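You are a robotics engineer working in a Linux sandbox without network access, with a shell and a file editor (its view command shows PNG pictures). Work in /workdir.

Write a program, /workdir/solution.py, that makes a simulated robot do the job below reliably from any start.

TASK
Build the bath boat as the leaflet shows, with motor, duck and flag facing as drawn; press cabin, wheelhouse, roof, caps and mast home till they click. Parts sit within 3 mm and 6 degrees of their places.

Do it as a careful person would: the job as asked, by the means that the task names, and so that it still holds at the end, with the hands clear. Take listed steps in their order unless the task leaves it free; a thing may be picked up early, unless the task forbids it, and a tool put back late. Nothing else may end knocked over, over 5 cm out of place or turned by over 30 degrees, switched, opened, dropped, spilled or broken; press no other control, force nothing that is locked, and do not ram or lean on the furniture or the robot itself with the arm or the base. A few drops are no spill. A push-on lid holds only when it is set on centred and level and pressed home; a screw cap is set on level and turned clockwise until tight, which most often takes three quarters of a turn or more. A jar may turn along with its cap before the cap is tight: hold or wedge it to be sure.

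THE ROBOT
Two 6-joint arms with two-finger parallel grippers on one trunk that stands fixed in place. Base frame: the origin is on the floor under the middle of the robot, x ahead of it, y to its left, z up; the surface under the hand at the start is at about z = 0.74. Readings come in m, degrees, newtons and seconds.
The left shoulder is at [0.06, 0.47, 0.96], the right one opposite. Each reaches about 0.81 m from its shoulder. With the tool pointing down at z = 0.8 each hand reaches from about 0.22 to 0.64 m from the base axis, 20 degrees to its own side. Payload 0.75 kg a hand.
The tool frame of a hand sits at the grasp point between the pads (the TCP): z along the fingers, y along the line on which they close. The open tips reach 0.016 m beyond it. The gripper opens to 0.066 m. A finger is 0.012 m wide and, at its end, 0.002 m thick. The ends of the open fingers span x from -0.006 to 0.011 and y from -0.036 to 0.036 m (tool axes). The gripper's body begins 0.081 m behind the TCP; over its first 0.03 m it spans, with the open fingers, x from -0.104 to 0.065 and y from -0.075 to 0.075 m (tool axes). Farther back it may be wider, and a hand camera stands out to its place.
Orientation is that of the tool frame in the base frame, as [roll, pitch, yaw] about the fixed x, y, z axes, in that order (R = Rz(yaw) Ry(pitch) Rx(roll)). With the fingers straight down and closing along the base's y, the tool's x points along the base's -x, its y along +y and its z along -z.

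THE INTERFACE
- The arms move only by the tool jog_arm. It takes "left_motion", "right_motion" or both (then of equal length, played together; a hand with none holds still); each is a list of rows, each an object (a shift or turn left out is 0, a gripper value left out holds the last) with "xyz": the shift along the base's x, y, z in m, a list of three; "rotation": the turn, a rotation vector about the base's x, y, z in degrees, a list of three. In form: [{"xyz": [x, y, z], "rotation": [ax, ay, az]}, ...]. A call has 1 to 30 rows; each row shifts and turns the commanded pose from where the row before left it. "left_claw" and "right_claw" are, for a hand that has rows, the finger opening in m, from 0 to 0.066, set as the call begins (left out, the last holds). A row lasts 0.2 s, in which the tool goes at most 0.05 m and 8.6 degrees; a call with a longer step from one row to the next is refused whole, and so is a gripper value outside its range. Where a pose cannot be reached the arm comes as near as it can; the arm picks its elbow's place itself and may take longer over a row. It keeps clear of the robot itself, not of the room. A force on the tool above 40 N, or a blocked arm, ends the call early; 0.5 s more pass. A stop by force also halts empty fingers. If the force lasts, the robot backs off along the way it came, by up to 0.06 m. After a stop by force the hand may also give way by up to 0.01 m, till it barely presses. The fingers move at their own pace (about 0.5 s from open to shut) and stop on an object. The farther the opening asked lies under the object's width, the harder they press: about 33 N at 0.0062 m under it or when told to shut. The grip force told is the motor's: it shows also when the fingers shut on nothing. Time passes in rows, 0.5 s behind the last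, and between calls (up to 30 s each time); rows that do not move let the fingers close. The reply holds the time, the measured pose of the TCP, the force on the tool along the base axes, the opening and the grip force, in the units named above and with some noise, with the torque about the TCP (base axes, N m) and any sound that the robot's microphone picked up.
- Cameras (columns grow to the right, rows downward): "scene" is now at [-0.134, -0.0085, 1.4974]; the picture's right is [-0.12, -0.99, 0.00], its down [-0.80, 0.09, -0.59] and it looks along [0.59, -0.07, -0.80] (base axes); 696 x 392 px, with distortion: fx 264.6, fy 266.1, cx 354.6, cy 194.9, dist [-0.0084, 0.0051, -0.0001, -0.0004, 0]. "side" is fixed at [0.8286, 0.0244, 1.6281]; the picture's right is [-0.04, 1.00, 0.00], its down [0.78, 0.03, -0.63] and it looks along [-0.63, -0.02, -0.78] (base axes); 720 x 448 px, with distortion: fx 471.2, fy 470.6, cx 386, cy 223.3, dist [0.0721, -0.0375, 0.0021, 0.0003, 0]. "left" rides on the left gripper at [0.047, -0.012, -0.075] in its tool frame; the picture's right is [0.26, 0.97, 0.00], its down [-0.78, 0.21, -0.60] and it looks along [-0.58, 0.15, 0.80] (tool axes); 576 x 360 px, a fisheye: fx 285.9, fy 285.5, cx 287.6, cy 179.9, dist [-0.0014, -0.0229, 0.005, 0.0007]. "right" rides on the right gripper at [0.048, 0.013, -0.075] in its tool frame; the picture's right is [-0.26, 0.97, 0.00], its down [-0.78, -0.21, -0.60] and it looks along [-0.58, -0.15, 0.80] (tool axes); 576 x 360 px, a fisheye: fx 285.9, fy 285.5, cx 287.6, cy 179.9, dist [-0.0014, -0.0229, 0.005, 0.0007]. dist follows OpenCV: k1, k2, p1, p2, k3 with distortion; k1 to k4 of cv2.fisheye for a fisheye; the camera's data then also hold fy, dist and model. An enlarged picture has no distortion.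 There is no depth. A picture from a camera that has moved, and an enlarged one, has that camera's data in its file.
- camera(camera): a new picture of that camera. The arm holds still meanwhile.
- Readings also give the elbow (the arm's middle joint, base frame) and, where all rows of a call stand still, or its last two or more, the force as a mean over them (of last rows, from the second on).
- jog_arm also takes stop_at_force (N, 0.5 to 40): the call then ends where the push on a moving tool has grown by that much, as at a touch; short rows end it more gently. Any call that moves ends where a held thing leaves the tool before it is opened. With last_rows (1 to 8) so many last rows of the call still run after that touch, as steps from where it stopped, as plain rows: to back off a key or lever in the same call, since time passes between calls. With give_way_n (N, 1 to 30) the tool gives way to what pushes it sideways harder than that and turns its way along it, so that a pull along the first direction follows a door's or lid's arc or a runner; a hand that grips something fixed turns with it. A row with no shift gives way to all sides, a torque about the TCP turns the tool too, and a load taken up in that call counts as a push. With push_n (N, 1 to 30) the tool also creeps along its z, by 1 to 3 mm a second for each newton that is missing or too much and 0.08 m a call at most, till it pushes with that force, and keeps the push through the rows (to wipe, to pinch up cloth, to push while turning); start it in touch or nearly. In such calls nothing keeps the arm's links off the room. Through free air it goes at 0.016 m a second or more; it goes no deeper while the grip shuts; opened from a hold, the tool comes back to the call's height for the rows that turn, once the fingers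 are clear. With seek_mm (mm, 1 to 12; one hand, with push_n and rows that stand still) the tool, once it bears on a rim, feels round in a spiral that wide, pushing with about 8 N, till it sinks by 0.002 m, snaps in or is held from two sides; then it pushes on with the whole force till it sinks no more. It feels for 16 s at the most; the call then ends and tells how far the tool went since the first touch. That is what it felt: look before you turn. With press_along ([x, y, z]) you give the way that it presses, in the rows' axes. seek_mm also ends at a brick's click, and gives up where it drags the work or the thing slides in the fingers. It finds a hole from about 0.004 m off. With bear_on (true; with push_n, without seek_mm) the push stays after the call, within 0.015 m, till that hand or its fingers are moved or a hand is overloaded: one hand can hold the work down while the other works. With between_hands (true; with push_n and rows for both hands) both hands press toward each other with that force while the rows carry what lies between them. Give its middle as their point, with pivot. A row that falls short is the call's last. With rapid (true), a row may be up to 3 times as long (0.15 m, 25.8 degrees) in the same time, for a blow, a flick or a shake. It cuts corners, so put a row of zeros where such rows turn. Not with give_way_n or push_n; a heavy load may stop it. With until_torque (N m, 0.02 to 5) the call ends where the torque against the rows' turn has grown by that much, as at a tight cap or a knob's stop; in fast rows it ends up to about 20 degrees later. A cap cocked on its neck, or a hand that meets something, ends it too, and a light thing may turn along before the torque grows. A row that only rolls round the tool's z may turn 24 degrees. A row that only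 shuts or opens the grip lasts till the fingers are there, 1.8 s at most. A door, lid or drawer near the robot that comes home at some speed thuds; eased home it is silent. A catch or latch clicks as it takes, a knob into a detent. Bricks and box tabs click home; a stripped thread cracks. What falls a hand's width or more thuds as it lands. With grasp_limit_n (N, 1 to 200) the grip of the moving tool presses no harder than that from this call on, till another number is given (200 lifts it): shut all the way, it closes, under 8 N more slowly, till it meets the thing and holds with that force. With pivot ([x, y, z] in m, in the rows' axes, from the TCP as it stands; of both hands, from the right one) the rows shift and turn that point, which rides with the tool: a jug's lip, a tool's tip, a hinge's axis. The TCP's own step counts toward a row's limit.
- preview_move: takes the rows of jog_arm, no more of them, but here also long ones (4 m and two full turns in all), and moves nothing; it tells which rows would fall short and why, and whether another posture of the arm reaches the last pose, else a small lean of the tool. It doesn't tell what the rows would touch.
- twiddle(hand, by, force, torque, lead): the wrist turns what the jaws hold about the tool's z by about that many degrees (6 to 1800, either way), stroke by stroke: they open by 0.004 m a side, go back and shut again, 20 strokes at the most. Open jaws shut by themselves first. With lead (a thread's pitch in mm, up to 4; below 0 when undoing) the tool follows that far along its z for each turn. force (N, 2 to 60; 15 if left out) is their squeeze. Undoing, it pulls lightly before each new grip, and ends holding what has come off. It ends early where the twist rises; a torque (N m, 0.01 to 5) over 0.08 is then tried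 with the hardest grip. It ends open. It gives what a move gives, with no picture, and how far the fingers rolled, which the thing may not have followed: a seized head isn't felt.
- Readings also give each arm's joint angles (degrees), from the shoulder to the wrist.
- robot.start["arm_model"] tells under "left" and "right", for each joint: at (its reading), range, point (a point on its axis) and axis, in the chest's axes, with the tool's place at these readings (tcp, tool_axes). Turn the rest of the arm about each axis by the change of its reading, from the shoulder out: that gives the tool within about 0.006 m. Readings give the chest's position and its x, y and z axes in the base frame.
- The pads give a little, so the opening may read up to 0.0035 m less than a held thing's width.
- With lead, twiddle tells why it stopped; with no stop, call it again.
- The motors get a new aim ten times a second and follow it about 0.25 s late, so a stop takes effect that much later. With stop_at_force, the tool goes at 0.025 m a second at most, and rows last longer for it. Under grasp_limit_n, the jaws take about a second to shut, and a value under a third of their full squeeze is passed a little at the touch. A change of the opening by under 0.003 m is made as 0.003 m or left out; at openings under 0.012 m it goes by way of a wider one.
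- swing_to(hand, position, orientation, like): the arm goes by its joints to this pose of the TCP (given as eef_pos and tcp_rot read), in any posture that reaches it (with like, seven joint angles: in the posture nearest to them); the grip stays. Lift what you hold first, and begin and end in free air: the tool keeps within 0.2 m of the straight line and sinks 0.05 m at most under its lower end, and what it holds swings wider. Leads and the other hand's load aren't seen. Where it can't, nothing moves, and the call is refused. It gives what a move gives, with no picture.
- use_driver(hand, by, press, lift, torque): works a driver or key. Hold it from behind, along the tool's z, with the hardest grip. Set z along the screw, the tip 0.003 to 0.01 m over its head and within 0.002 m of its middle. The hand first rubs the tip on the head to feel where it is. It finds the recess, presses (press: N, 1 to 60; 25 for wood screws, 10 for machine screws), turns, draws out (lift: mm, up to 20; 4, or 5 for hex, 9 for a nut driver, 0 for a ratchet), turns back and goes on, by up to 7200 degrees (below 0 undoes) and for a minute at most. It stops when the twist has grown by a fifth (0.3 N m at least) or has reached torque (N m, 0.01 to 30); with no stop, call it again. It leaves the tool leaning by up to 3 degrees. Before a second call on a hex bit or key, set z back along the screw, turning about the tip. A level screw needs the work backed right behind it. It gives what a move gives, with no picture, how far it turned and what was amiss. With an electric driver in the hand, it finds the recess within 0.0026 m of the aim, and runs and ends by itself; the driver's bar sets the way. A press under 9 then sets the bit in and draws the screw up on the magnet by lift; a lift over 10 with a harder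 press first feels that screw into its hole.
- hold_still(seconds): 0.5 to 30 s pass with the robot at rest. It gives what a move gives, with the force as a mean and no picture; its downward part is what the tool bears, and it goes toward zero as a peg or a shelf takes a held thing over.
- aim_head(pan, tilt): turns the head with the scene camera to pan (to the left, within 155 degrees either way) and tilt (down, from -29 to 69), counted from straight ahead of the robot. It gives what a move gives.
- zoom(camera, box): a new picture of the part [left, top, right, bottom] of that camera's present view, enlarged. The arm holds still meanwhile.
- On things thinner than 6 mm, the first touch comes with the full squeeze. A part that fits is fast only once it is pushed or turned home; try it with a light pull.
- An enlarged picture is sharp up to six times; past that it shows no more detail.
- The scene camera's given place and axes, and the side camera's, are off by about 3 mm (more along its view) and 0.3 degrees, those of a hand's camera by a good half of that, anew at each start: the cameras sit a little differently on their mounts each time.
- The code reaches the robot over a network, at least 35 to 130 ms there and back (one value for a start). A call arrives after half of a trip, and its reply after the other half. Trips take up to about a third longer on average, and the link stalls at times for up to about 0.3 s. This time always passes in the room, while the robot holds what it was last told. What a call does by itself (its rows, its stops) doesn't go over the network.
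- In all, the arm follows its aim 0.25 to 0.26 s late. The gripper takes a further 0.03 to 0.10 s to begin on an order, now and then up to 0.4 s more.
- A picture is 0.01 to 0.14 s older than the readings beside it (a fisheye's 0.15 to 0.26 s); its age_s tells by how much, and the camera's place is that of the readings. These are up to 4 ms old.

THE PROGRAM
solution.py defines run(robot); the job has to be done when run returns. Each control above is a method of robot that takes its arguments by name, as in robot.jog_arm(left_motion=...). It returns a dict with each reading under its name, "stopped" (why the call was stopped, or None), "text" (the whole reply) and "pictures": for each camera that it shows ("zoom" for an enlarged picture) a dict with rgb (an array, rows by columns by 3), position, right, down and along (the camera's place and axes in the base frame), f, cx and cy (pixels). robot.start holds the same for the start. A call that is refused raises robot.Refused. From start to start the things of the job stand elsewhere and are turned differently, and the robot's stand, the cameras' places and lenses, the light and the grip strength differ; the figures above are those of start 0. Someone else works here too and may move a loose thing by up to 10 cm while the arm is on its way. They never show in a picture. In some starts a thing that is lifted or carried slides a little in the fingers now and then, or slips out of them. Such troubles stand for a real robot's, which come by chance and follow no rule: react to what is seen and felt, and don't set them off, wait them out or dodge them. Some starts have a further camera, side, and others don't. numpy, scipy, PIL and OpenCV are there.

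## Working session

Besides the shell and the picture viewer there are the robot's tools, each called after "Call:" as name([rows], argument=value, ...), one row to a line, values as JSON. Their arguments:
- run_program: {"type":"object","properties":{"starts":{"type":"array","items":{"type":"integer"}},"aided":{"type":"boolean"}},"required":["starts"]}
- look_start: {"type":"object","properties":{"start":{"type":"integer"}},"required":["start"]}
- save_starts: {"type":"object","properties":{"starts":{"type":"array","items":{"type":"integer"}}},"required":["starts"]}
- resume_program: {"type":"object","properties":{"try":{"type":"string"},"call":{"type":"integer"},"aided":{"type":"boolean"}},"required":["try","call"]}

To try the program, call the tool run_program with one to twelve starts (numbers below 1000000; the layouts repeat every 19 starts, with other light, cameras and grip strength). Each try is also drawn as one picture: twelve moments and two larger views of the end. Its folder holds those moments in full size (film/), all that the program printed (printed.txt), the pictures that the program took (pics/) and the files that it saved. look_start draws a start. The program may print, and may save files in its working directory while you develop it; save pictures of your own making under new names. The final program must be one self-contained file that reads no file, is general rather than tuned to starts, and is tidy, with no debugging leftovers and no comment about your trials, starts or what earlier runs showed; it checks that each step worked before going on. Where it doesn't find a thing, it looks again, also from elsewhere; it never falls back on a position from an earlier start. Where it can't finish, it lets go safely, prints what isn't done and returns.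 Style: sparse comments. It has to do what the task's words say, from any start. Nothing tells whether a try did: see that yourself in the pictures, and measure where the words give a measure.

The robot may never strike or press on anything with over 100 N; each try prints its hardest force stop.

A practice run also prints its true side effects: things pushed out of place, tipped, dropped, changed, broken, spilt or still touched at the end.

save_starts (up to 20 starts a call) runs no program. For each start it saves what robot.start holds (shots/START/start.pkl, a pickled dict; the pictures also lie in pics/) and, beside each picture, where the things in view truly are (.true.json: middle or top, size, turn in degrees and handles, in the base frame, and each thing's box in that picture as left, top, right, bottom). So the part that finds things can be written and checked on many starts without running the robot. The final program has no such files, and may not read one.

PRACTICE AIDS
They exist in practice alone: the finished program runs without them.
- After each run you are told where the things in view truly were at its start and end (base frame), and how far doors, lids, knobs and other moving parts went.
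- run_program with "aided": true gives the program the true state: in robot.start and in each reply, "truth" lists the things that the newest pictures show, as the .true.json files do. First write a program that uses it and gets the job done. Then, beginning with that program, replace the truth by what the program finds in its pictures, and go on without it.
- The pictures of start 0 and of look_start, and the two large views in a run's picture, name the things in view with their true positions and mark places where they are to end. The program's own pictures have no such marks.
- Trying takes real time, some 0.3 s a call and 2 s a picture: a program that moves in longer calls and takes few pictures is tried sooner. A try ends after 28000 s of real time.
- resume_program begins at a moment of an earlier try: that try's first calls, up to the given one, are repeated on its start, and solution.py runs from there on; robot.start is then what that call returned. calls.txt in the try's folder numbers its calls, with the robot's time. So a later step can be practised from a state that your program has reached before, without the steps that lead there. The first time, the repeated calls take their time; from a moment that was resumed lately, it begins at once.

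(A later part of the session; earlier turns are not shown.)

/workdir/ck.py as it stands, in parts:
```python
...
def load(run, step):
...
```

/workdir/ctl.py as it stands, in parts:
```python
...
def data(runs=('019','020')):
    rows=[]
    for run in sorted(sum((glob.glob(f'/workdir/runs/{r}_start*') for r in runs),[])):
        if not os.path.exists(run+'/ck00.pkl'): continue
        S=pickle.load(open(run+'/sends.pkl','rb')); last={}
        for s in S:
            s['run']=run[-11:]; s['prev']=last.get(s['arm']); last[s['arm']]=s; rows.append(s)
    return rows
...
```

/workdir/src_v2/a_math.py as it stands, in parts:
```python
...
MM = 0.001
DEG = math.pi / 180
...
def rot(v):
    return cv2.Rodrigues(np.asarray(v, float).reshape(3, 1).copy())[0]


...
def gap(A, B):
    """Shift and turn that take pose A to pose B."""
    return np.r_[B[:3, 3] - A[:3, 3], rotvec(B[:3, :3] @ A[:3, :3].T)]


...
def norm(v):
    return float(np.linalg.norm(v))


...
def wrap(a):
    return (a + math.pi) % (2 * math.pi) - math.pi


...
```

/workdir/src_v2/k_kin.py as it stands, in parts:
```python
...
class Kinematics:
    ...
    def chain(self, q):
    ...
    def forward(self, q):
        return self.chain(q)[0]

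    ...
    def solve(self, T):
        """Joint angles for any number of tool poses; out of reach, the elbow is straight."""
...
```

```bash
cd /workdir && cat src/c_parts.py src/l_belief.py src/a_math.py ck.py
```

```text
# ---------------------------------------------------------------- the kit

def hull_shape():
    half = [(-80, -42), (55.4, -42), (85.5, -35), (110.5, -19)]
    outline = np.array(half + [(125.4, 0)] + [(x, -y) for x, y in half[::-1]])
    pockets = [rect(-47.1, -13.1, -13, 13), circle(12, 18.2)]
    s = Shape().loft([level(outline, 0), level(outline, 30)], BLUE)
    s.cover(outline, 30, BLUE, pockets).cover(outline, 0, BLUE, up=False)
    for pocket in pockets:
        s.loft([level(pocket, 30), level(pocket, 14)], BLUE).cover(pocket, 14, BLUE)
    for x, y in itertools.product((-56.9, 40.9), (-21.7, 21.7)):
        s.prism([(square(2.95, x, y), 30), (square(2.95, x, y), 34.2), (square(1.5, x, y), 37.3)], BLUE)
    s.lathe([(7.8, 30), (7.8, 46.3), (4.4, 46.3), (4.4, 30), (0, 30)], BLUE, pose([90.4, 0, 0]))
    for y in ((-32.1, -26.2), (26.2, 32.1)):
        s.box(-125.7, -80, *y, 12.8, 31.1, BLUE)
        for foot, tip in (((-125.7, -116.2), (-125.7, -119)), ((-108.9, -99.5), (-106.1, -99.5))):
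            s.prism([(rect(*foot, *y), 31.1), (rect(*foot, *y), 40.1), (rect(*tip, *y), 45.3)], BLUE)
    rail = outline + 0.55 * unit(outline - np.c_[np.minimum(outline[:, 0], 70), np.zeros(9)])
    rail[[0, -1], 0] += 1.5
    for a, b in zip(rail, rail[1:]):
        s.lathe([(1.2, 0), (1.2, norm(b - a))], WHITE, pose([*a, 22.3], align(EZ, np.r_[b - a, 0])), n=12)
    return s


def motor_shape():
    body = rect(-16, 16, -12, 12)
    gear = circle(1, n=24) * np.where(np.arange(24) % 2, 7.1, 5.8)[:, None] - [7, 0]
    s = Shape().prism([(rect(-14.5, 14.5, -10.5, 10.5), 0), (body, 3), (body, 30)], GREEN)
    return s.loft([level(gear, 30), level(gear, 32.3), level(0 * gear - [7, 0], 32.3)], WHITE)


def ballast_shape():
    return Shape().lathe([(0, 0), (9.5, 0), (11, 1.5), (11, 28.8), (9.5, 30.3), (0, 30.3)], STEEL)


def wheel_shape():
    s = Shape().lathe([(5.5, -19), (5.5, 19)], RED, n=16)
    for T in (None, pose(R=rx(math.pi))):
        s.lathe([(0, 19.1), (27, 19.1), (27, 22), (0, 22)], RED, T, n=40)
        s.lathe([(3, 22), (3, 34.5), (2.4, 35), (0, 35)], STEEL, T, n=16)
    for k in range(8):
        s.box(4, 26, -1, 1, -19.1, 19.1, RED, pose(R=rz(k * 45 * DEG)))
    return s


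def cabin_shape():
    outer, inner = rect(-55, 55, -28, 28), rect(-52.3, 52.3, -25.3, 25.3)
    s = Shape().loft([level(inner, 23), level(inner, 0), level(outer, 0), level(outer, 26)], WHITE)
    s.cover(outer, 26, WHITE).cover(inner, 23, WHITE, up=False)
    for x in (-40, -10):
        s.lathe([(3.9, 26), (3.9, 78), (2.8, 79.2), (0, 79.2)], WHITE, pose([x, 0, 0]), n=20)
    for x, side in itertools.product(range(-40, 41, 20), (1, -1)):
        s.lathe([(5, 0), (0, 0)], NAVY, pose([x, side * 28.2, 13], rx(-side * 90 * DEG)), n=16)
    return s


def deck_shape():
    corners = np.repeat([[52, 23], [-52, 23], [-52, -23], [52, -23]], 5, 0)
    a = (np.arange(20) // 5 + np.arange(20) % 5 / 4) * 90 * DEG
    outline = corners + 6 * np.c_[np.cos(a), np.sin(a)]
    holes = [circle(4.5, x, n=20) for x in (-40, -10)]
    s = Shape().loft([level(outline, 0), level(outline, 8)], BROWN, smooth=True)
    s.cover(outline, 8, BROWN, holes).cover(outline, 0, BROWN, holes, up=False)
    for hole in holes:
        s.loft([level(hole, 8), level(hole, 0)], BROWN)
    s.prism([(square(13.8, 34), 8), (square(13.8, 34), 11.9), (square(12.4, 34), 13.9)], BROWN)
    return s.lathe([(3, 13.9), (3, 20.8), (1.7, 22), (0, 22)], BROWN, pose([34, 0, 0]), n=16)


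def duck_shape():
    s = Shape().lathe([(0, 9), (3.4, 9), (3.4, 1), (4.4, 0), (8.4, 0), (8.4, 1)], YELLOW, n=24)
    s.lathe([(8.4, 1), (8.4, 8.5), (8, 12), (5.6, 14.6), (4, 15)], YELLOW, smooth=True, n=24)
    s.lathe([(4, 14.5), (6.8, 16.5), (7.3, 19), (6.8, 21.6), (4.2, 24.8)], YELLOW, smooth=True, n=24)
    s.lathe([(0, 24.8), (5.4, 24.8), (5.4, 27.1), (0, 27.1)], WHITE, n=24)
    for y in (-3.6, 3.6):
        s.lathe([(0, -1), (0.8, -0.5), (0.8, 0.5), (0, 1)], BLACK, pose([5.85, y, 21.2]), smooth=True, n=8)
    return s.box(5, 10.8, -2.8, 2.8, 17.2, 19.3, ORANGE)


def wheelhouse_shape():
    s = Shape()
    for low, high in ((0, 16), (36.2, 42)):
        s.loft([level(square(a), z) for a, z in ((14.25, low), (17, low), (17, high), (14.25, high), (14.25, low))], WHITE)
    for k in range(4):
        s.box(13.1, 17, 13.1, 17, 16, 36.2, WHITE, pose(R=rz(k * 90 * DEG)))
    return s


def roof_shape():
    s = Shape().prism([(square(20), 6.4), (square(20), 13.8), (square(18.8), 15)], RED)
    return s.prism([(square(12.5), 0), (square(14), 2), (square(14), 6.4)], RED)


def funnel_shape():
    profile = [(5.2, 0), (11, 0), (11, 12.85), (11, 23.15), (11, 36), (5.2, 36), (4.4, 35), (4.4, 1), (5.2, 0)]
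    return Shape().lathe(profile, lambda k, _: RED if k == 2 else BLACK)


def cap_shape():
    profile = [(0, 9.5), (4.2, 9.5), (4.2, 1), (5.2, 0), (12, 0), (12, 12.4), (11.6, 12.9), (7.9, 12.9), (0, 12.9)]
    return Shape().lathe(profile, lambda k, _: BLACK if k == 7 else ORANGE)


def ring_shape():
    profile = [(13.67 + 5.07 * math.cos(a), 5.05 + 5.07 * math.sin(a)) for a in np.arange(17) * 22.5 * DEG]
    return Shape().lathe(profile, lambda _, i: WHITE if i % 9 < 3 else ORANGE, smooth=True, n=36)


def mast_shape():
    flag = np.array([[-3.6, 70.4], [-3.6, 90], [-28.1, 80]])
    s = Shape().lathe([(0, 0), (2.6, 0), (3.9, 1.2), (3.9, 38), (8.5, 38), (8.5, 52), (3.9, 52),
                       (3.9, 91.4), (3.3, 92), (0, 92)], WHITE, n=20)
    return s.prism([(flag, -0.85), (flag, 0.85)], GREEN, pose(R=rx(90 * DEG)))


def board_shape(rails):
    s = Shape().box(-135, 135, -125, 125, 0, 8, GREY)
    if rails:
        return s.box(50, 100, 88, 92, 8, 14, GREY).box(50, 100, 48, 52, 8, 14, GREY)
    return s.lathe([(8.5, 8), (8.5, 24), (4.5, 24), (4.5, 8)], GREY, pose([93, -86, 0]), n=16)


def tray_shape():
    s = Shape().box(-130, 130, -84, 84, 0, 8, WHITE)
    for y in (-63, -21, 21, 63):
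        s.box(-103, -72, y - 7, y + 7, 8, 20, ANY)
    return s


def leaflet_shape():
    return Shape().prism([(rect(0, 3, -210, 210), z) for z in range(0, 298, 27)], WHITE, pose([0, 0, 1.5], ry(30 * DEG)))


def stand_shape():
    s = Shape().box(-240, 178, -605, 605, 600, 835, HAND)
    for y in (-470, 470):
        s.lathe([(110, 835), (110, 882), (88, 882), (88, 910), (65, 910), (65, 970), (0, 970)], HAND, pose([60, y, 0]), n=16)
    return s


# A finger's sections: z, then from and to along the tool's x, and outward from its pad.
FINGER = np.array([(-81, -12, 30, 6, 27), (-70, -17, 30.5, 6, 30), (-61, -22, 32, 6, 32), (-56, -24, 33.5, 6, 32),
                   (-51, -23, 30, 6, 31), (-46, -22, 23.5, 6, 28), (-41, -21.2, 20.2, 5.5, 27),
                   (-25, -15.6, 17.0, 3.96, 19.86), (16, -1.2, 8.85, 0, 1.55)])


def finger_shape(side):
    s = Shape().prism([(rect(a, b, *sorted((side * c, side * d))), z) for z, a, b, c, d in FINGER], HAND)
    s.box(-22, 5, *sorted((side * 6, side * 28)), -81, -56, HAND).done()
    s.edges = s.edges[s.points[s.edges[:, :2], 2].min(1) > -0.026]
    s.creased = np.zeros(len(s.edges), bool)
    return s


def slab(profile, y0, y1):
    """A block of the hand, from its outline in the tool's x and z."""
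    outline = np.array(profile, float)
    outline = outline[ConvexHull(outline).vertices]
    return Shape().prism([(outline, -y1), (outline, -y0)], HAND, pose(R=rx(90 * DEG))).done()


FINGERS = {side: finger_shape(side) for side in (1, -1)}
HOUSING = [slab([(-27, -81), (40, -81), (46, -108), (-32, -108)], -77, 77),
           slab([(-36, -108), (24, -108), (30, -210), (-30, -210)], -30, 30),
           slab([(-102, -97), (-112, -121), (-72, -143), (-33, -136), (-33, -120)], -24, 24)]
LENS = {side: slab([(57, -68), (67, -84), (48, -100), (38, -84)], -13 * side - 14, -13 * side + 14) for side in (1, -1)}
BACKDROP = Shape().box(0, 1200, -1000, 1000, 690, 700, WOOD).done()
UNSEEN = Shape().box(178, 800, -800, 800, 700, 860, ANY).done()
STAND = stand_shape().done()


def tipped(lean, side=0):
    """The direction, in a part's own axes, that points down when it lies so."""
    return rz(side * DEG) @ np.array([math.sin(lean * DEG), 0, -math.cos(lean * DEG)])


def about(point, R):
    return pose(np.multiply(point, MM), R) @ pose(np.multiply(point, -MM))


class Grip:
    """Where the fingertips pinch a part, along which line, and how wide it is there."""

    def __init__(self, point, axis, width, builds=True, cost=0.0):
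        self.point, self.axis, self.width = np.multiply(point, MM), np.array(axis, float), width * MM
        self.builds, self.cost = builds, cost


def all_round(z, width, **more):
    return [Grip([0, 0, z], rz(a * DEG) @ EY, width, **more) for a in range(0, 180, 15)]


def both_ways(z, along_x, along_y, **more):
    return [Grip([0, 0, z], EX, along_x, **more), Grip([0, 0, z], EY, along_y, **more)]


class Kind:
    """rests: how it can lie, best way first. folds: turns about z in which it looks the same, and in which it fits.

    twins: turns after which it looks nearly the same."""

    def __init__(self, name, shape, paint, grips=(), rests=((0, 0),), folds=(1, 1), flips=False, twins=()):
        self.name, self.shape, self.paint, self.grips = name, shape.done(), paint, grips
        self.rests = [tipped(*rest) for rest in rests]
        self.folds, self.twins, self.rolls = folds[0], twins, len(grips) >= 12
        self.fits = [pose(R=rz(2 * math.pi * k / folds[1])) for k in range(folds[1])]
        if flips:
            self.fits += [S @ about(self.shape.middle / MM, rx(math.pi)) for S in self.fits]


def spins(*degrees):
    return [pose(R=rz(a * DEG)) for a in degrees]


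SIDES = [(90, a) for a in range(0, 360, 90)]
HULL = Kind("hull", hull_shape(), BLUE,
            [Grip([-2.4, 0, 24], EX, 21.4)] + [Grip([18.2, y, 24], EY, 32, cost=0.5) for y in (-26, 26)])
MOTOR = Kind("motor", motor_shape(), GREEN, both_ways(21.5, 32, 24) + both_ways(16, 32, 24, builds=False),
             [(0, 0), *SIDES, (180, 0)],
             twins=[about([0, 0, 15], ry(a * 90 * DEG) @ rz(b * math.pi)) for a in range(4) for b in (0, 1)][1:])
BALLAST = Kind("ballast", ballast_shape(), STEEL,
               all_round(21.5, 22) + all_round(8.5, 22) + all_round(15, 22, builds=False),
               [(0, 0), (90, 0)], (24, 24), True)
WHEEL = Kind("paddle wheel", wheel_shape(), RED,
             [Grip(rz(a * DEG) @ [19.5, 0, 0], EZ, 44) for a in range(0, 360, 15)]
             + all_round(29, 6, builds=False) + all_round(-29, 6, builds=False),
             [(90, 0), (90, 22), (26, 0), (26, 22)], (8, 24), True, spins(15, 30))
CABIN = Kind("cabin", cabin_shape(), WHITE,
             [Grip([0, 0, 14], EY, 56)] + [Grip([-25, 0, z], EX, 37.8, builds=False) for z in (40, 52)],
             [(0, 0), (90, 90), (90, 270)], twins=spins(180))
DECK = Kind("deck", deck_shape(), BROWN, [Grip([x, 0, 5], EY, 58, cost=abs(x) / 20) for x in (0, -20, 20)]
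            + [Grip([34, 0, 19.3], rz(a * DEG) @ EX, 6, builds=False) for a in (0, -25, 25)],
            twins=spins(180))
DUCK = Kind("duck", duck_shape(), YELLOW, all_round(6, 16.6) + all_round(9, 16.6, builds=False),
            [(0, 0)] + [(97, a) for a in range(60, 301, 60)])
DUCK_TURNS = spins(*range(0, 360, 5))
WHEELHOUSE = Kind("wheelhouse", wheelhouse_shape(), WHITE, both_ways(10, 34, 34), [(0, 0), (90, 0), (180, 0)], (4, 4),
                  twins=[about([0, 0, 21], rx(math.pi))])
ROOF = Kind("roof", roof_shape(), RED, both_ways(10.5, 40, 40), [(0, 0), (90, 0), (180, 0)], (4, 4))
FUNNEL = Kind("funnel", funnel_shape(), BLACK, all_round(22, 22) + all_round(14, 22), [(0, 0), (90, 0)], (24, 24), True)
CAP = Kind("cap", cap_shape(), ORANGE, all_round(6, 24) + all_round(9, 24, cost=0.3),
           [(0, 0), (90, 0), (180, 0)], (24, 24), twins=[about([0, 0, 6.45], rx(math.pi))])
RING = Kind("life ring", ring_shape(), ORANGE, all_round(5, 36.4) + all_round(6.3, 36.4, cost=1.0), [(0, 0)], (4, 24), True, spins(30, 60))
MAST = Kind("mast", mast_shape(), WHITE,
            all_round(45, 17) + [grip for z in (27, 61) for grip in all_round(z, 7.8, builds=False, cost=1.0)],
            [(90, a) for a in (80, 110, 250, 280)], twins=spins(*range(40, 360, 40)))
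BOARDS = [Kind("board", board_shape(rails), GREY) for rails in (True, False)]
TRAY = Kind("cable tray", tray_shape(), WHITE)
LEAFLET = Kind("leaflet", leaflet_shape(), WHITE)


class Seat:
    """Where a part belongs on its mate, and whether it clicks.

    Heights above that: entry, where it first touches; caught, where it is surely in; clear, where it has room."""

    def __init__(self, kind, mate, place, entry, clicks=False, R=None, clear=0, bite=2.8):
        self.kind, self.mate, self.local, self.clicks = kind, mate, pose(np.multiply(place, MM), R), clicks
        self.entry, self.caught, self.clear = entry * MM, (entry - bite) * MM, max(entry, clear) * MM


STEPS = [Seat(MOTOR, HULL, (-30.1, 0, 14), 16), Seat(BALLAST, HULL, (18.2, 0, 14), 16),
         Seat(WHEEL, HULL, (-112.5, 0, 34.1), 14, R=rx(90 * DEG)), Seat(CABIN, HULL, (-8, 0, 30), 7.5, True, clear=16, bite=4.3),
         Seat(DECK, CABIN, (0, 0, 26), 53), Seat(DUCK, DECK, (34, 0, 14), 8),
         Seat(WHEELHOUSE, DECK, (34, 0, 8), 6, True, clear=24), Seat(ROOF, WHEELHOUSE, (0, 0, 35.6), 6.4, True),
         Seat(FUNNEL, CABIN, (-40, 0, 34), 45), Seat(FUNNEL, CABIN, (-10, 0, 34), 45),
         Seat(CAP, CABIN, (-40, 0, 70), 9.2, True), Seat(CAP, CABIN, (-10, 0, 70), 9.2, True),
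         Seat(RING, HULL, (90.4, 0, 30), 16), Seat(MAST, HULL, (90.4, 0, 30), 16, True)]


# ---------------------------------------------------------------- what is believed to be where

def lever(p):
    """Takes a motion (shift of the origin, turn) to the same motion told at the point p."""
    M = np.eye(6)
    M[:3, 3:] = -skew(p)
    return M


class Belief:
    """A Kalman filter over the errors of all frames: the arms' joints, the cameras and the things."""

    def __init__(self):
        self.frames, self.P = [], np.zeros((0, 0))

    def add(self, frame, doubt):
        self.frames.append(frame)
        self.P = block_diag(self.P, doubt)
        return slice(len(self.P) - 6, len(self.P))

    def shift(self, x):
        for frame in self.frames:
            frame.correct(x[frame.slot])

    def observe(self, H, residual, spread):
        gain = self.P @ H.T @ np.linalg.inv(H @ self.P @ H.T + np.diag(np.square(spread)))
        self.shift(gain @ residual)
        self.narrow(gain @ H @ self.P)

    def absorb(self, H, doubt, fit, final=True):
        gain = self.P @ H.T @ np.linalg.inv(doubt)
        self.shift(gain @ fit.change)
        if final:
            self.narrow(gain @ (doubt - np.linalg.inv(fit.information + np.linalg.inv(doubt))) @ gain.T)

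    def narrow(self, gained):
        self.P -= (gained + gained.T) / 2


class Frame:
    """A pose within its parent, whose error is a shift of its pivot and a turn about that, in the parent's axes."""

    def __init__(self, belief, local, doubt, parent=None, pivot=(0, 0, 0)):
        self.belief, self.local, self.parent, self.pivot = belief, local, parent, np.array(pivot, float)
        self.slot = belief.add(self, doubt)

    @property
    def T(self):
        return self.parent.T @ self.local if self.parent else self.local

    def own_jacobian(self):
        R = self.parent.T[:3, :3] if self.parent else np.eye(3)
        return lever(-apply(self.T, self.pivot)) @ block_diag(R, R)

    def jacobian(self):
        J = self.parent.jacobian() if self.parent else np.zeros((6, len(self.belief.P)))
        J[:, self.slot] = self.own_jacobian()
        return J

    def correct(self, error):
        p = apply(self.local, self.pivot)
        self.local = pose(p + error[:3], rot(error[3:])) @ pose(-p) @ self.local

    def relative_to(self, other):
        return lever(apply(self.T, self.pivot)) @ (self.jacobian() - (other.jacobian() if other else 0))

    def loosen(self, doubt):
        self.belief.P[self.slot, self.slot] += doubt

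    def reset(self, T, doubt, parent=None):
        self.parent, self.local = parent, inv(parent.T) @ T if parent else T
        P = self.belief.P
        P[self.slot], P[:, self.slot] = 0, 0
        self.loosen(doubt)

    def hand_over(self, parent):
        T, J = self.T, self.jacobian() - (parent.jacobian() if parent else 0)
        self.parent, self.local = parent, inv(parent.T) @ T if parent else T
        A = np.eye(len(self.belief.P))
        A[self.slot] = np.linalg.solve(self.own_jacobian(), J)
        self.belief.P = A @ self.belief.P @ A.T


class Tool(Frame):
    """A hand's true pose: the joint readings plus an offset each, on a base that stands a little off."""

    def __init__(self, belief, kin):
        self.kin, self.q, self.offsets = kin, np.zeros(6), np.zeros(6)
        base = Frame(belief, np.eye(4), doubts(2, 2, 0.5, 1), pivot=kin.shoulder)
        super().__init__(belief, np.eye(4), np.diag(np.square(np.array([1, 1.2, 1.5, 2.5, 2.5, 2.5]) * DEG)), base)

    def read(self, q):
        self.loosen(np.eye(6) * (0.035 * DEG) ** 2 * norm(q - self.q) / (30 * DEG))
        self.q = q
        self.local = self.kin.forward(q + self.offsets)

    def own_jacobian(self):
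        _, axes, points = self.kin.chain(self.q + self.offsets)
        axes, points = axes @ self.parent.T[:3, :3].T, apply(self.parent.T, points)
        return np.vstack([np.cross(points, axes).T, axes.T])

    def correct(self, error):
        self.offsets = self.offsets + error
        self.local = self.kin.forward(self.q + self.offsets)

    def at(self, q):
        return self.parent.T @ self.kin.forward(q + self.offsets)

    def joints_for(self, T):
        return self.kin.solve(inv(self.parent.T) @ T) - self.offsets


class Thing(Frame):
    """known: it is where it is believed to be. placed: it has been seen at all. sure: no twin pose is likelier."""

    def __init__(self, belief, kind):
        super().__init__(belief, np.eye(4), np.eye(6), pivot=kind.shape.middle)
        self.kind, self.shape, self.name = kind, kind.shape, kind.name
        self.known = self.placed = self.sure = self.doubted = self.rested = self.built = self.snapped = False
        self.hunch, self.wrong, self.facing = None, [], 0.0

    def rides_on(self, other):
        return self.parent is other or (isinstance(self.parent, Thing) and self.parent.rides_on(other))

    def loosen(self, doubt):
        axis = self.local[:3, 2] * (self.kind.folds == 24)
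        keep = block_diag(np.eye(3), np.eye(3) - np.outer(axis, axis))
        super().loosen(keep @ doubt @ keep)

    @property
    def body(self):
        return self.shape, self.T

    @property
    def middle(self):
        return middle(self.shape, self.T)
import contextlib
import copy
import functools
import itertools
import math
import re

import cv2
import numpy as np
from scipy.linalg import block_diag
from scipy.ndimage import gaussian_filter
from scipy.spatial import ConvexHull, Delaunay, cKDTree
from scipy.spatial.transform import Rotation

MM = 0.001
DEG = math.pi / 180
EX, EY, EZ = np.eye(3)


def unit(v):
    v = np.asarray(v, float)
    return v / np.maximum(np.linalg.norm(v, axis=-1, keepdims=True), 1e-12)


def rot(v):
    return cv2.Rodrigues(np.asarray(v, float).reshape(3, 1).copy())[0]


def rotvec(R):
    return Rotation.from_matrix(R).as_rotvec()


def rx(a):
    c, s = math.cos(a), math.sin(a)
    return np.array([[1, 0, 0], [0, c, -s], [0, s, c]])


def ry(a):
    c, s = math.cos(a), math.sin(a)
    return np.array([[c, 0, s], [0, 1, 0], [-s, 0, c]])


def rz(a):
    c, s = math.cos(a), math.sin(a)
    return np.array([[c, -s, 0], [s, c, 0], [0, 0, 1]])


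def pose(p=(0, 0, 0), R=None):
    T = np.eye(4)
    T[:3, 3] = p
    if R is not None:
        T[:3, :3] = R
    return T


def inv(T):
    return pose(-T[:3, :3].T @ T[:3, 3], T[:3, :3].T)


def apply(T, P):
    return P @ T[:3, :3].T + T[:3, 3]


def shifted(T, d):
    return pose(T[:3, 3] + d, T[:3, :3])


def gap(A, B):
    """Shift and turn that take pose A to pose B."""
    return np.r_[B[:3, 3] - A[:3, 3], rotvec(B[:3, :3] @ A[:3, :3].T)]


def moved(T, d):
    return pose(T[:3, 3] + d[:3], rot(d[3:]) @ T[:3, :3])


def norm(v):
    return float(np.linalg.norm(v))


def angle(a, b):
    return math.acos(float(np.clip(unit(a) @ unit(b), -1, 1)))


def wrap(a):
    return (a + math.pi) % (2 * math.pi) - math.pi


def heading(T):
    return math.atan2(T[1, 0], T[0, 0])


def align(a, b):
    """Smallest rotation that takes direction a to direction b."""
    axis = np.cross(unit(a), unit(b))
    if norm(axis) < 1e-9:
        axis = np.cross(a, EX if abs(unit(a)[0]) < 0.9 else EY)
    return rot(unit(axis) * angle(a, b))


def skew(v):
    return np.array([[0, -v[2], v[1]], [v[2], 0, -v[0]], [-v[1], v[0], 0]])

import pickle, sys, os, glob, numpy as np
G = {'__name__': 'sol'}
src = ''.join(open(f).read() for f in sorted(glob.glob('/workdir/src/*.py')))
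exec(compile(src, 'sol', 'exec'), G); globals().update({k: v for k, v in G.items() if not k.startswith('__')})
np.set_printoptions(precision=2, suppress=True, linewidth=200)
def load(run, step):
    d = {'robot': None}
    for n, v in G.items():
        d[n] = v
        if isinstance(v, Kind): d[n + '.shape'] = v.shape
    for i, v in enumerate(BOARDS): d[f'B{i}'] = v; d[f'B{i}.shape'] = v.shape
    class U(pickle.Unpickler):
        def persistent_load(self, n): return d[n]
    return U(open(f'/workdir/runs/{run}/ck{step:02d}.pkl', 'rb')).load()[0]
```

```bash
cd /workdir && export OMP_NUM_THREADS=1 OPENBLAS_NUM_THREADS=1 && cat > pk.py <<'E'
from ctl import *
D=data(('020',))
b=load('020_start33',0)
for run in ('020_start33','020_start31'):
  for ai,arm in enumerate(('left','right')):
    kin=b.arms[ai].kin
    print(run,arm)
    for s in D:
        if s['run']==run and s['arm']==arm and len(s['orders']):
            T=kin.forward(s['q'])
            if norm(T[:3,3]-[.25,.46*(1-2*ai),1.08])<.04:
                g=gap(T,kin.forward(s['orders'][-1]))
                print(s['call'],len(s['orders']),np.round((s['orders'][-1]-s['q'])/DEG,2),np.round(g[:3]/MM,1),np.round(g[3:]/DEG,2),np.sign(s['q']-s['pre'][1]).astype(int), s['force'])
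E
python pk.py; sed -n 1,40p runs/020_start33/calls.txt | cut -c1-300
```

```text
020_start33 left
2 13 [-0.95 -1.33  2.33  0.82 -1.32 -0.86] [-4.8 -0.1 -7.7] [ 0.79 -0.35  0.02] [ 1 -1  1 -1 -1  1] [ 7.48 -1.18  5.56]
39 14 [-1.   -1.14  2.33  1.05 -1.32 -0.94] [-4.4  0.3 -8.6] [ 0.97 -0.12  0.13] [ 1 -1  1 -1  1  1] [ 7.52 -1.4   4.69]
514 27 [-0.85 -1.2   2.57  1.19 -1.57 -0.65] [-4.2  1.4 -9.7] [ 1.11 -0.24 -0.07] [ 1 -1  1 -1  1 -1] [ 8.03 -1.11  4.72]
020_start33 right
3 9 [ 0.28 -0.33  0.57 -0.31 -0.33  0.24] [-1.1 -0.2 -1.9] [-0.3 -0.1  0. ] [-1 -1  1  1  1 -1] [6.24 1.35 4.04]
4 3 [ 0.99  0.7   0.7  -0.71 -0.59  0.94] [ 1.3  1.  -6. ] [-0.77  0.77 -0.01] [-1  1  1  1 -1 -1] [-0.06 -0.81  4.93]
88 17 [ 0.19 -0.29  0.81 -0.62 -0.43  0.23] [-1.3 -1.6 -3.3] [-0.61  0.06 -0.12] [-1 -1  1 -1  1  1] [6.48 0.79 3.99]
868 17 [-0.04 -0.74  1.18 -0.66 -0.62  0.27] [-2.6 -2.5 -3.8] [-0.64 -0.19 -0.43] [-1 -1  1  1  1 -1] [6.18 1.16 3.57]
020_start31 left
2 11 [-0.79 -0.87  1.29  0.8  -0.79 -0.63] [-2.8  0.3 -3.9] [ 0.77 -0.4  -0.05] [ 1 -1  1 -1  1  1] [ 7.56 -1.64  5.24]
39 10 [-0.78 -0.39  1.07  0.78 -0.71 -0.5 ] [-1.6  0.  -4.5] [ 0.75  0.03 -0.1 ] [ 1 -1  1 -1  1  1] [ 8.14 -1.02  5.13]
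434 17 [-1.32 -0.84  1.19  1.1  -0.47 -1.62] [-3.7 -0.7 -3.8] [0.98 0.01 0.5 ] [ 1 -1  1  1  1 -1] [ 7.74 -1.07  4.99]
020_start31 right
4 13 [ 1.21 -0.62  1.62 -1.02 -1.3   0.91] [-1.4  0.4 -6.4] [-0.98 -0.33  0.14] [-1 -1  1  1 -1 -1] [5.88 0.94 5.89]
61 11 [ 0.74 -0.68  1.54 -0.73 -0.81  0.39] [-3.2 -0.2 -5.8] [-0.74  0.04  0.24] [-1 -1  1  1  1 -1] [6.76 1.24 4.53]
772 18 [ 1.34 -0.55  1.8  -0.94 -1.21  1.78] [-2.1  0.9 -7.6] [-0.94  0.02 -0.57] [-1 -1  1 -1  1  1] [7.02 1.23 4.51]
1 1.9 s jog_arm
2 5.5 s jog_arm
3 8.3 s jog_arm
4 9.9 s jog_arm
5 11.2 s aim_head
6 11.3 s camera
7 11.4 s zoom
8 11.5 s zoom
9 11.6 s zoom
10 11.8 s zoom
11 11.9 s zoom
12 12.0 s zoom
13 12.2 s zoom
14 12.3 s zoom
15 12.4 s zoom
16 12.5 s zoom
17 12.7 s zoom
18 12.8 s zoom
19 12.9 s zoom
20 13.0 s zoom
21 13.2 s zoom
22 29.6 s jog_arm
23 31.9 s jog_arm
24 33.1 s jog_arm
25 33.2 s zoom
26 37.9 s jog_arm
27 39.5 s jog_arm
28 40.8 s jog_arm
29 40.9 s zoom
30 42.8 s jog_arm
31 47.0 s jog_arm
32 48.2 s jog_arm
33 48.4 s zoom
34 50.2 s jog_arm
35 53.5 s jog_arm
36 54.7 s jog_arm
37 54.8 s zoom
38 57.6 s jog_arm
39 61.4 s jog_arm
40 64.9 s jog_arm
```

```bash
cd /workdir && export OMP_NUM_THREADS=1 OPENBLAS_NUM_THREADS=1 && cat > ctl2.py <<'E'
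from ctl import *
from scipy.optimize import least_squares
D=data(('020',))
b=load('020_start33',0)
def feats(kin,q):
    T,a,p=kin.chain(q)
    # gravity levers of elbow point, wrist point, tcp about each joint
    pts=[p[2],p[4],T[:3,3]]
    L=np.array([[np.cross(a[j],x-p[j])[2]*(j<lim) for x,lim in zip(pts,(2,3,6))] for j in range(6)])
    return L
for run in sorted({s['run'] for s in D}):
  for ai,arm in enumerate(('left','right')):
    kin=b.arms[ai].kin
    d=[s for s in D if s['run']==run and s['arm']==arm and s['want'] and not s['want'][1] and s['force'][2]<12 and len(s['orders'])]
    if len(d)<60: continue
    q=np.array([s['q'] for s in d]); dq=q-np.array([s['pre'][1] for s in d])
    C=np.array([kin.forward(s['orders'][-1]) for s in d])
    L=np.array([feats(kin,x) for x in q])
    last=np.array([np.sign(s['orders'][-1]-s['orders'][-2]) if len(s['orders'])>1 else np.sign(s['q']-s['pre'][1]) for s in d])
    ok=(np.abs(dq)>.1*DEG)&(last==np.sign(dq)); sg=np.sign(dq)
    def res(x,full=False):
        T=C.copy(); T[:,:3,3]+=x[:3]*MM; T[:,:3,:3]=T[:,:3,:3]@rot(x[3:6]*DEG)
        e=wrap(kin.solve(T)-q)/DEG; out=[]; cs=[]
        for j in range(6):
            m=ok[:,j]
            X=[sg[m,j]]
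            if j==1: X+=[L[m,j,0],L[m,j,1],L[m,j,2],sg[m,j]*(np.abs(L[m,j,1])-.35)]
            if j==2: X+=[L[m,j,1],L[m,j,2],sg[m,j]*(np.abs(L[m,j,1])-.2)]
            if j in(3,4): X+=[L[m,j,2]]
            X=np.array(X).T; c=np.linalg.lstsq(X,e[m,j],rcond=None)[0]; out.append(e[m,j]-X@c); cs.append(c)
        return (out,cs) if full else np.concatenate(out)
    r=least_squares(res,np.zeros(6),loss='soft_l1',f_scale=.1)
    out,cs=res(r.x,True)
    print(run,arm,len(d),'off',r.x.round(1),'rms',np.array([o.std() for o in out]).round(2),'play',np.array([c[0] for c in cs]).round(2),cs[1][1:].round(1),cs[2][1:].round(1))
E
python ctl2.py
```

```text
020_start31 left 235 off [-1.   1.1  6.4  0.8 -0.7  0. ] rms [0.12 0.16 0.25 0.19 0.28 0.25] play [0.14 1.04 0.47 0.08 0.17 0.18] [1.  1.9 1.1 1.8] [-1.1  1.7 -0.3]
020_start31 right 204 off [ 0.3  0.1  8.6 -1.  -0.6  0. ] rms [0.14 0.22 0.32 0.15 0.25 0.23] play [0.12 0.89 0.4  0.07 0.15 0.14] [ 2.3 -2.   3.5  1.4] [1.6 0.2 0.2]
020_start32 left 189 off [-1.6  1.3  9.6  1.2 -0.6 -0.1] rms [0.1  0.14 0.25 0.23 0.24 0.28] play [0.1  1.05 0.4  0.06 0.25 0.11] [ 0.5  3.1 -0.   1.3] [-3.2  3.8 -0.3]
020_start32 right 288 off [ 0.2  1.   7.7 -0.6 -0.9  0. ] rms [0.13 0.16 0.33 0.17 0.28 0.25] play [0.16 1.   0.4  0.09 0.24 0.13] [1.5 1.5 0.8 1.4] [0.6 0.7 1.7]
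020_start33 left 267 off [-0.1  0.  11.6  1.2 -0.8 -0.1] rms [0.12 0.17 0.34 0.18 0.29 0.25] play [0.12 1.05 0.33 0.07 0.17 0.14] [0.3 2.7 0.4 1.5] [ 2.2 -1.2  2.6]
020_start33 right 228 off [-0.4  0.7  6.  -0.7 -0.6 -0.1] rms [0.15 0.19 0.34 0.16 0.27 0.22] play [0.12 0.9  0.37 0.08 0.18 0.13] [1.8 1.3 0.5 1.5] [1.7 0.1 0.6]
020_start34 left 296 off [-0.1 -0.8  8.7  0.5 -1.   0. ] rms [0.13 0.17 0.29 0.17 0.25 0.21] play [0.12 0.88 0.43 0.1  0.25 0.12] [1.8 1.  1.3 1.5] [0.9 0.3 0.5]
020_start34 right 261 off [ 0.3 -0.9 11.5 -1.1 -0.7  0.2] rms [0.11 0.16 0.29 0.15 0.24 0.24] play [0.13 0.93 0.41 0.1  0.22 0.14] [-0.6  2.8  0.5  2. ] [1.  0.3 0.3]
020_start35 left 241 off [ 0.3 -0.8 11.   1.1 -0.7 -0.1] rms [0.11 0.2  0.33 0.17 0.28 0.22] play [0.14 0.96 0.43 0.12 0.17 0.19] [ 1.   2.9 -0.3  1.5] [-0.6  1.8 -0.3]
020_start35 right 611 off [ 1.2 -0.5  4.6 -0.3 -1.  -0.2] rms [0.2  0.22 0.48 0.19 0.36 0.32] play [0.12 0.92 0.41 0.08 0.28 0.16] [ 1.1  2.9 -0.3  1.6] [-3.7  4.9  0.8]
020_start37 left 317 off [-0.5 -0.8  9.4  1.  -0.9 -0. ] rms [0.16 0.23 0.35 0.15 0.29 0.26] play [0.14 0.98 0.38 0.08 0.21 0.17] [0.3 1.5 1.2 1.6] [ 2.  -0.2  1.3]
020_start37 right 238 off [ 0.2  0.5  9.6 -1.2 -0.8 -0. ] rms [0.17 0.23 0.3  0.2  0.26 0.28] play [0.12 1.02 0.37 0.08 0.15 0.12] [ 2.1  5.6 -3.4  1.3] [-1.1  2.3  0.4]
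020_start38 left 269 off [-0.5  0.9  7.2  0.9 -0.6 -0.2] rms [0.11 0.14 0.23 0.17 0.23 0.24] play [0.13 0.92 0.44 0.1  0.17 0.15] [0.9 2.2 0.2 1.9] [1.  0.7 0.4]
020_start38 right 276 off [ 1.3  1.7  3.  -0.8 -0.6 -0.2] rms [0.38 0.54 0.66 0.5  1.04 0.66] play [-0.03  1.07  0.6   0.17  0.41  0.02] [ 2.   3.1 -2.8  1.3] [ 9.1 -4.9 -0.5]
020_start39 left 283 off [ 1.8 -0.3  8.4  0.8 -1.   0.2] rms [0.16 0.21 0.35 0.23 0.26 0.31] play [0.13 0.9  0.41 0.12 0.23 0.17] [1.9 1.7 0.2 1.4] [0.6 1.  0.1]
020_start39 right 235 off [-1.3 -0.   8.7 -1.  -0.6  0.1] rms [0.15 0.23 0.49 0.15 0.31 0.24] play [0.13 0.86 0.46 0.11 0.21 0.16] [ 0.1  3.4 -0.5  2.2] [-0.6  1.6 -1.5]
020_start40 left 217 off [ 0.2  0.4 10.4  1.1 -0.8 -0.1] rms [0.57 0.74 1.27 0.65 1.21 0.71] play [0.24 0.94 0.3  0.16 0.27 0.25] [ 0.5 -2.4  5.5  1.9] [ 1.2 -0.1  4.9]
020_start40 right 250 off [ 1.2  1.6  6.6 -0.5 -0.9 -0. ] rms [0.18 0.19 0.37 0.18 0.25 0.26] play [0.14 0.98 0.31 0.08 0.23 0.17] [1.7 1.2 1.1 1.5] [ 2.6 -1.3  0.7]
020_start41 left 323 off [ 2.2 -1.   6.8  1.  -0.8 -0. ] rms [0.18 0.28 0.39 0.2  0.27 0.3 ] play [0.13 0.93 0.46 0.09 0.18 0.17] [1.4 1.8 0.7 1.8] [ 0.4  1.1 -0.7]
020_start41 right 223 off [-0.9 -2.   9.2 -1.  -0.8 -0. ] rms [0.14 0.17 0.26 0.14 0.23 0.22] play [0.14 1.05 0.47 0.09 0.17 0.14] [1.6 2.  0.6 1.4] [-1.4  2.3 -0.5]
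```

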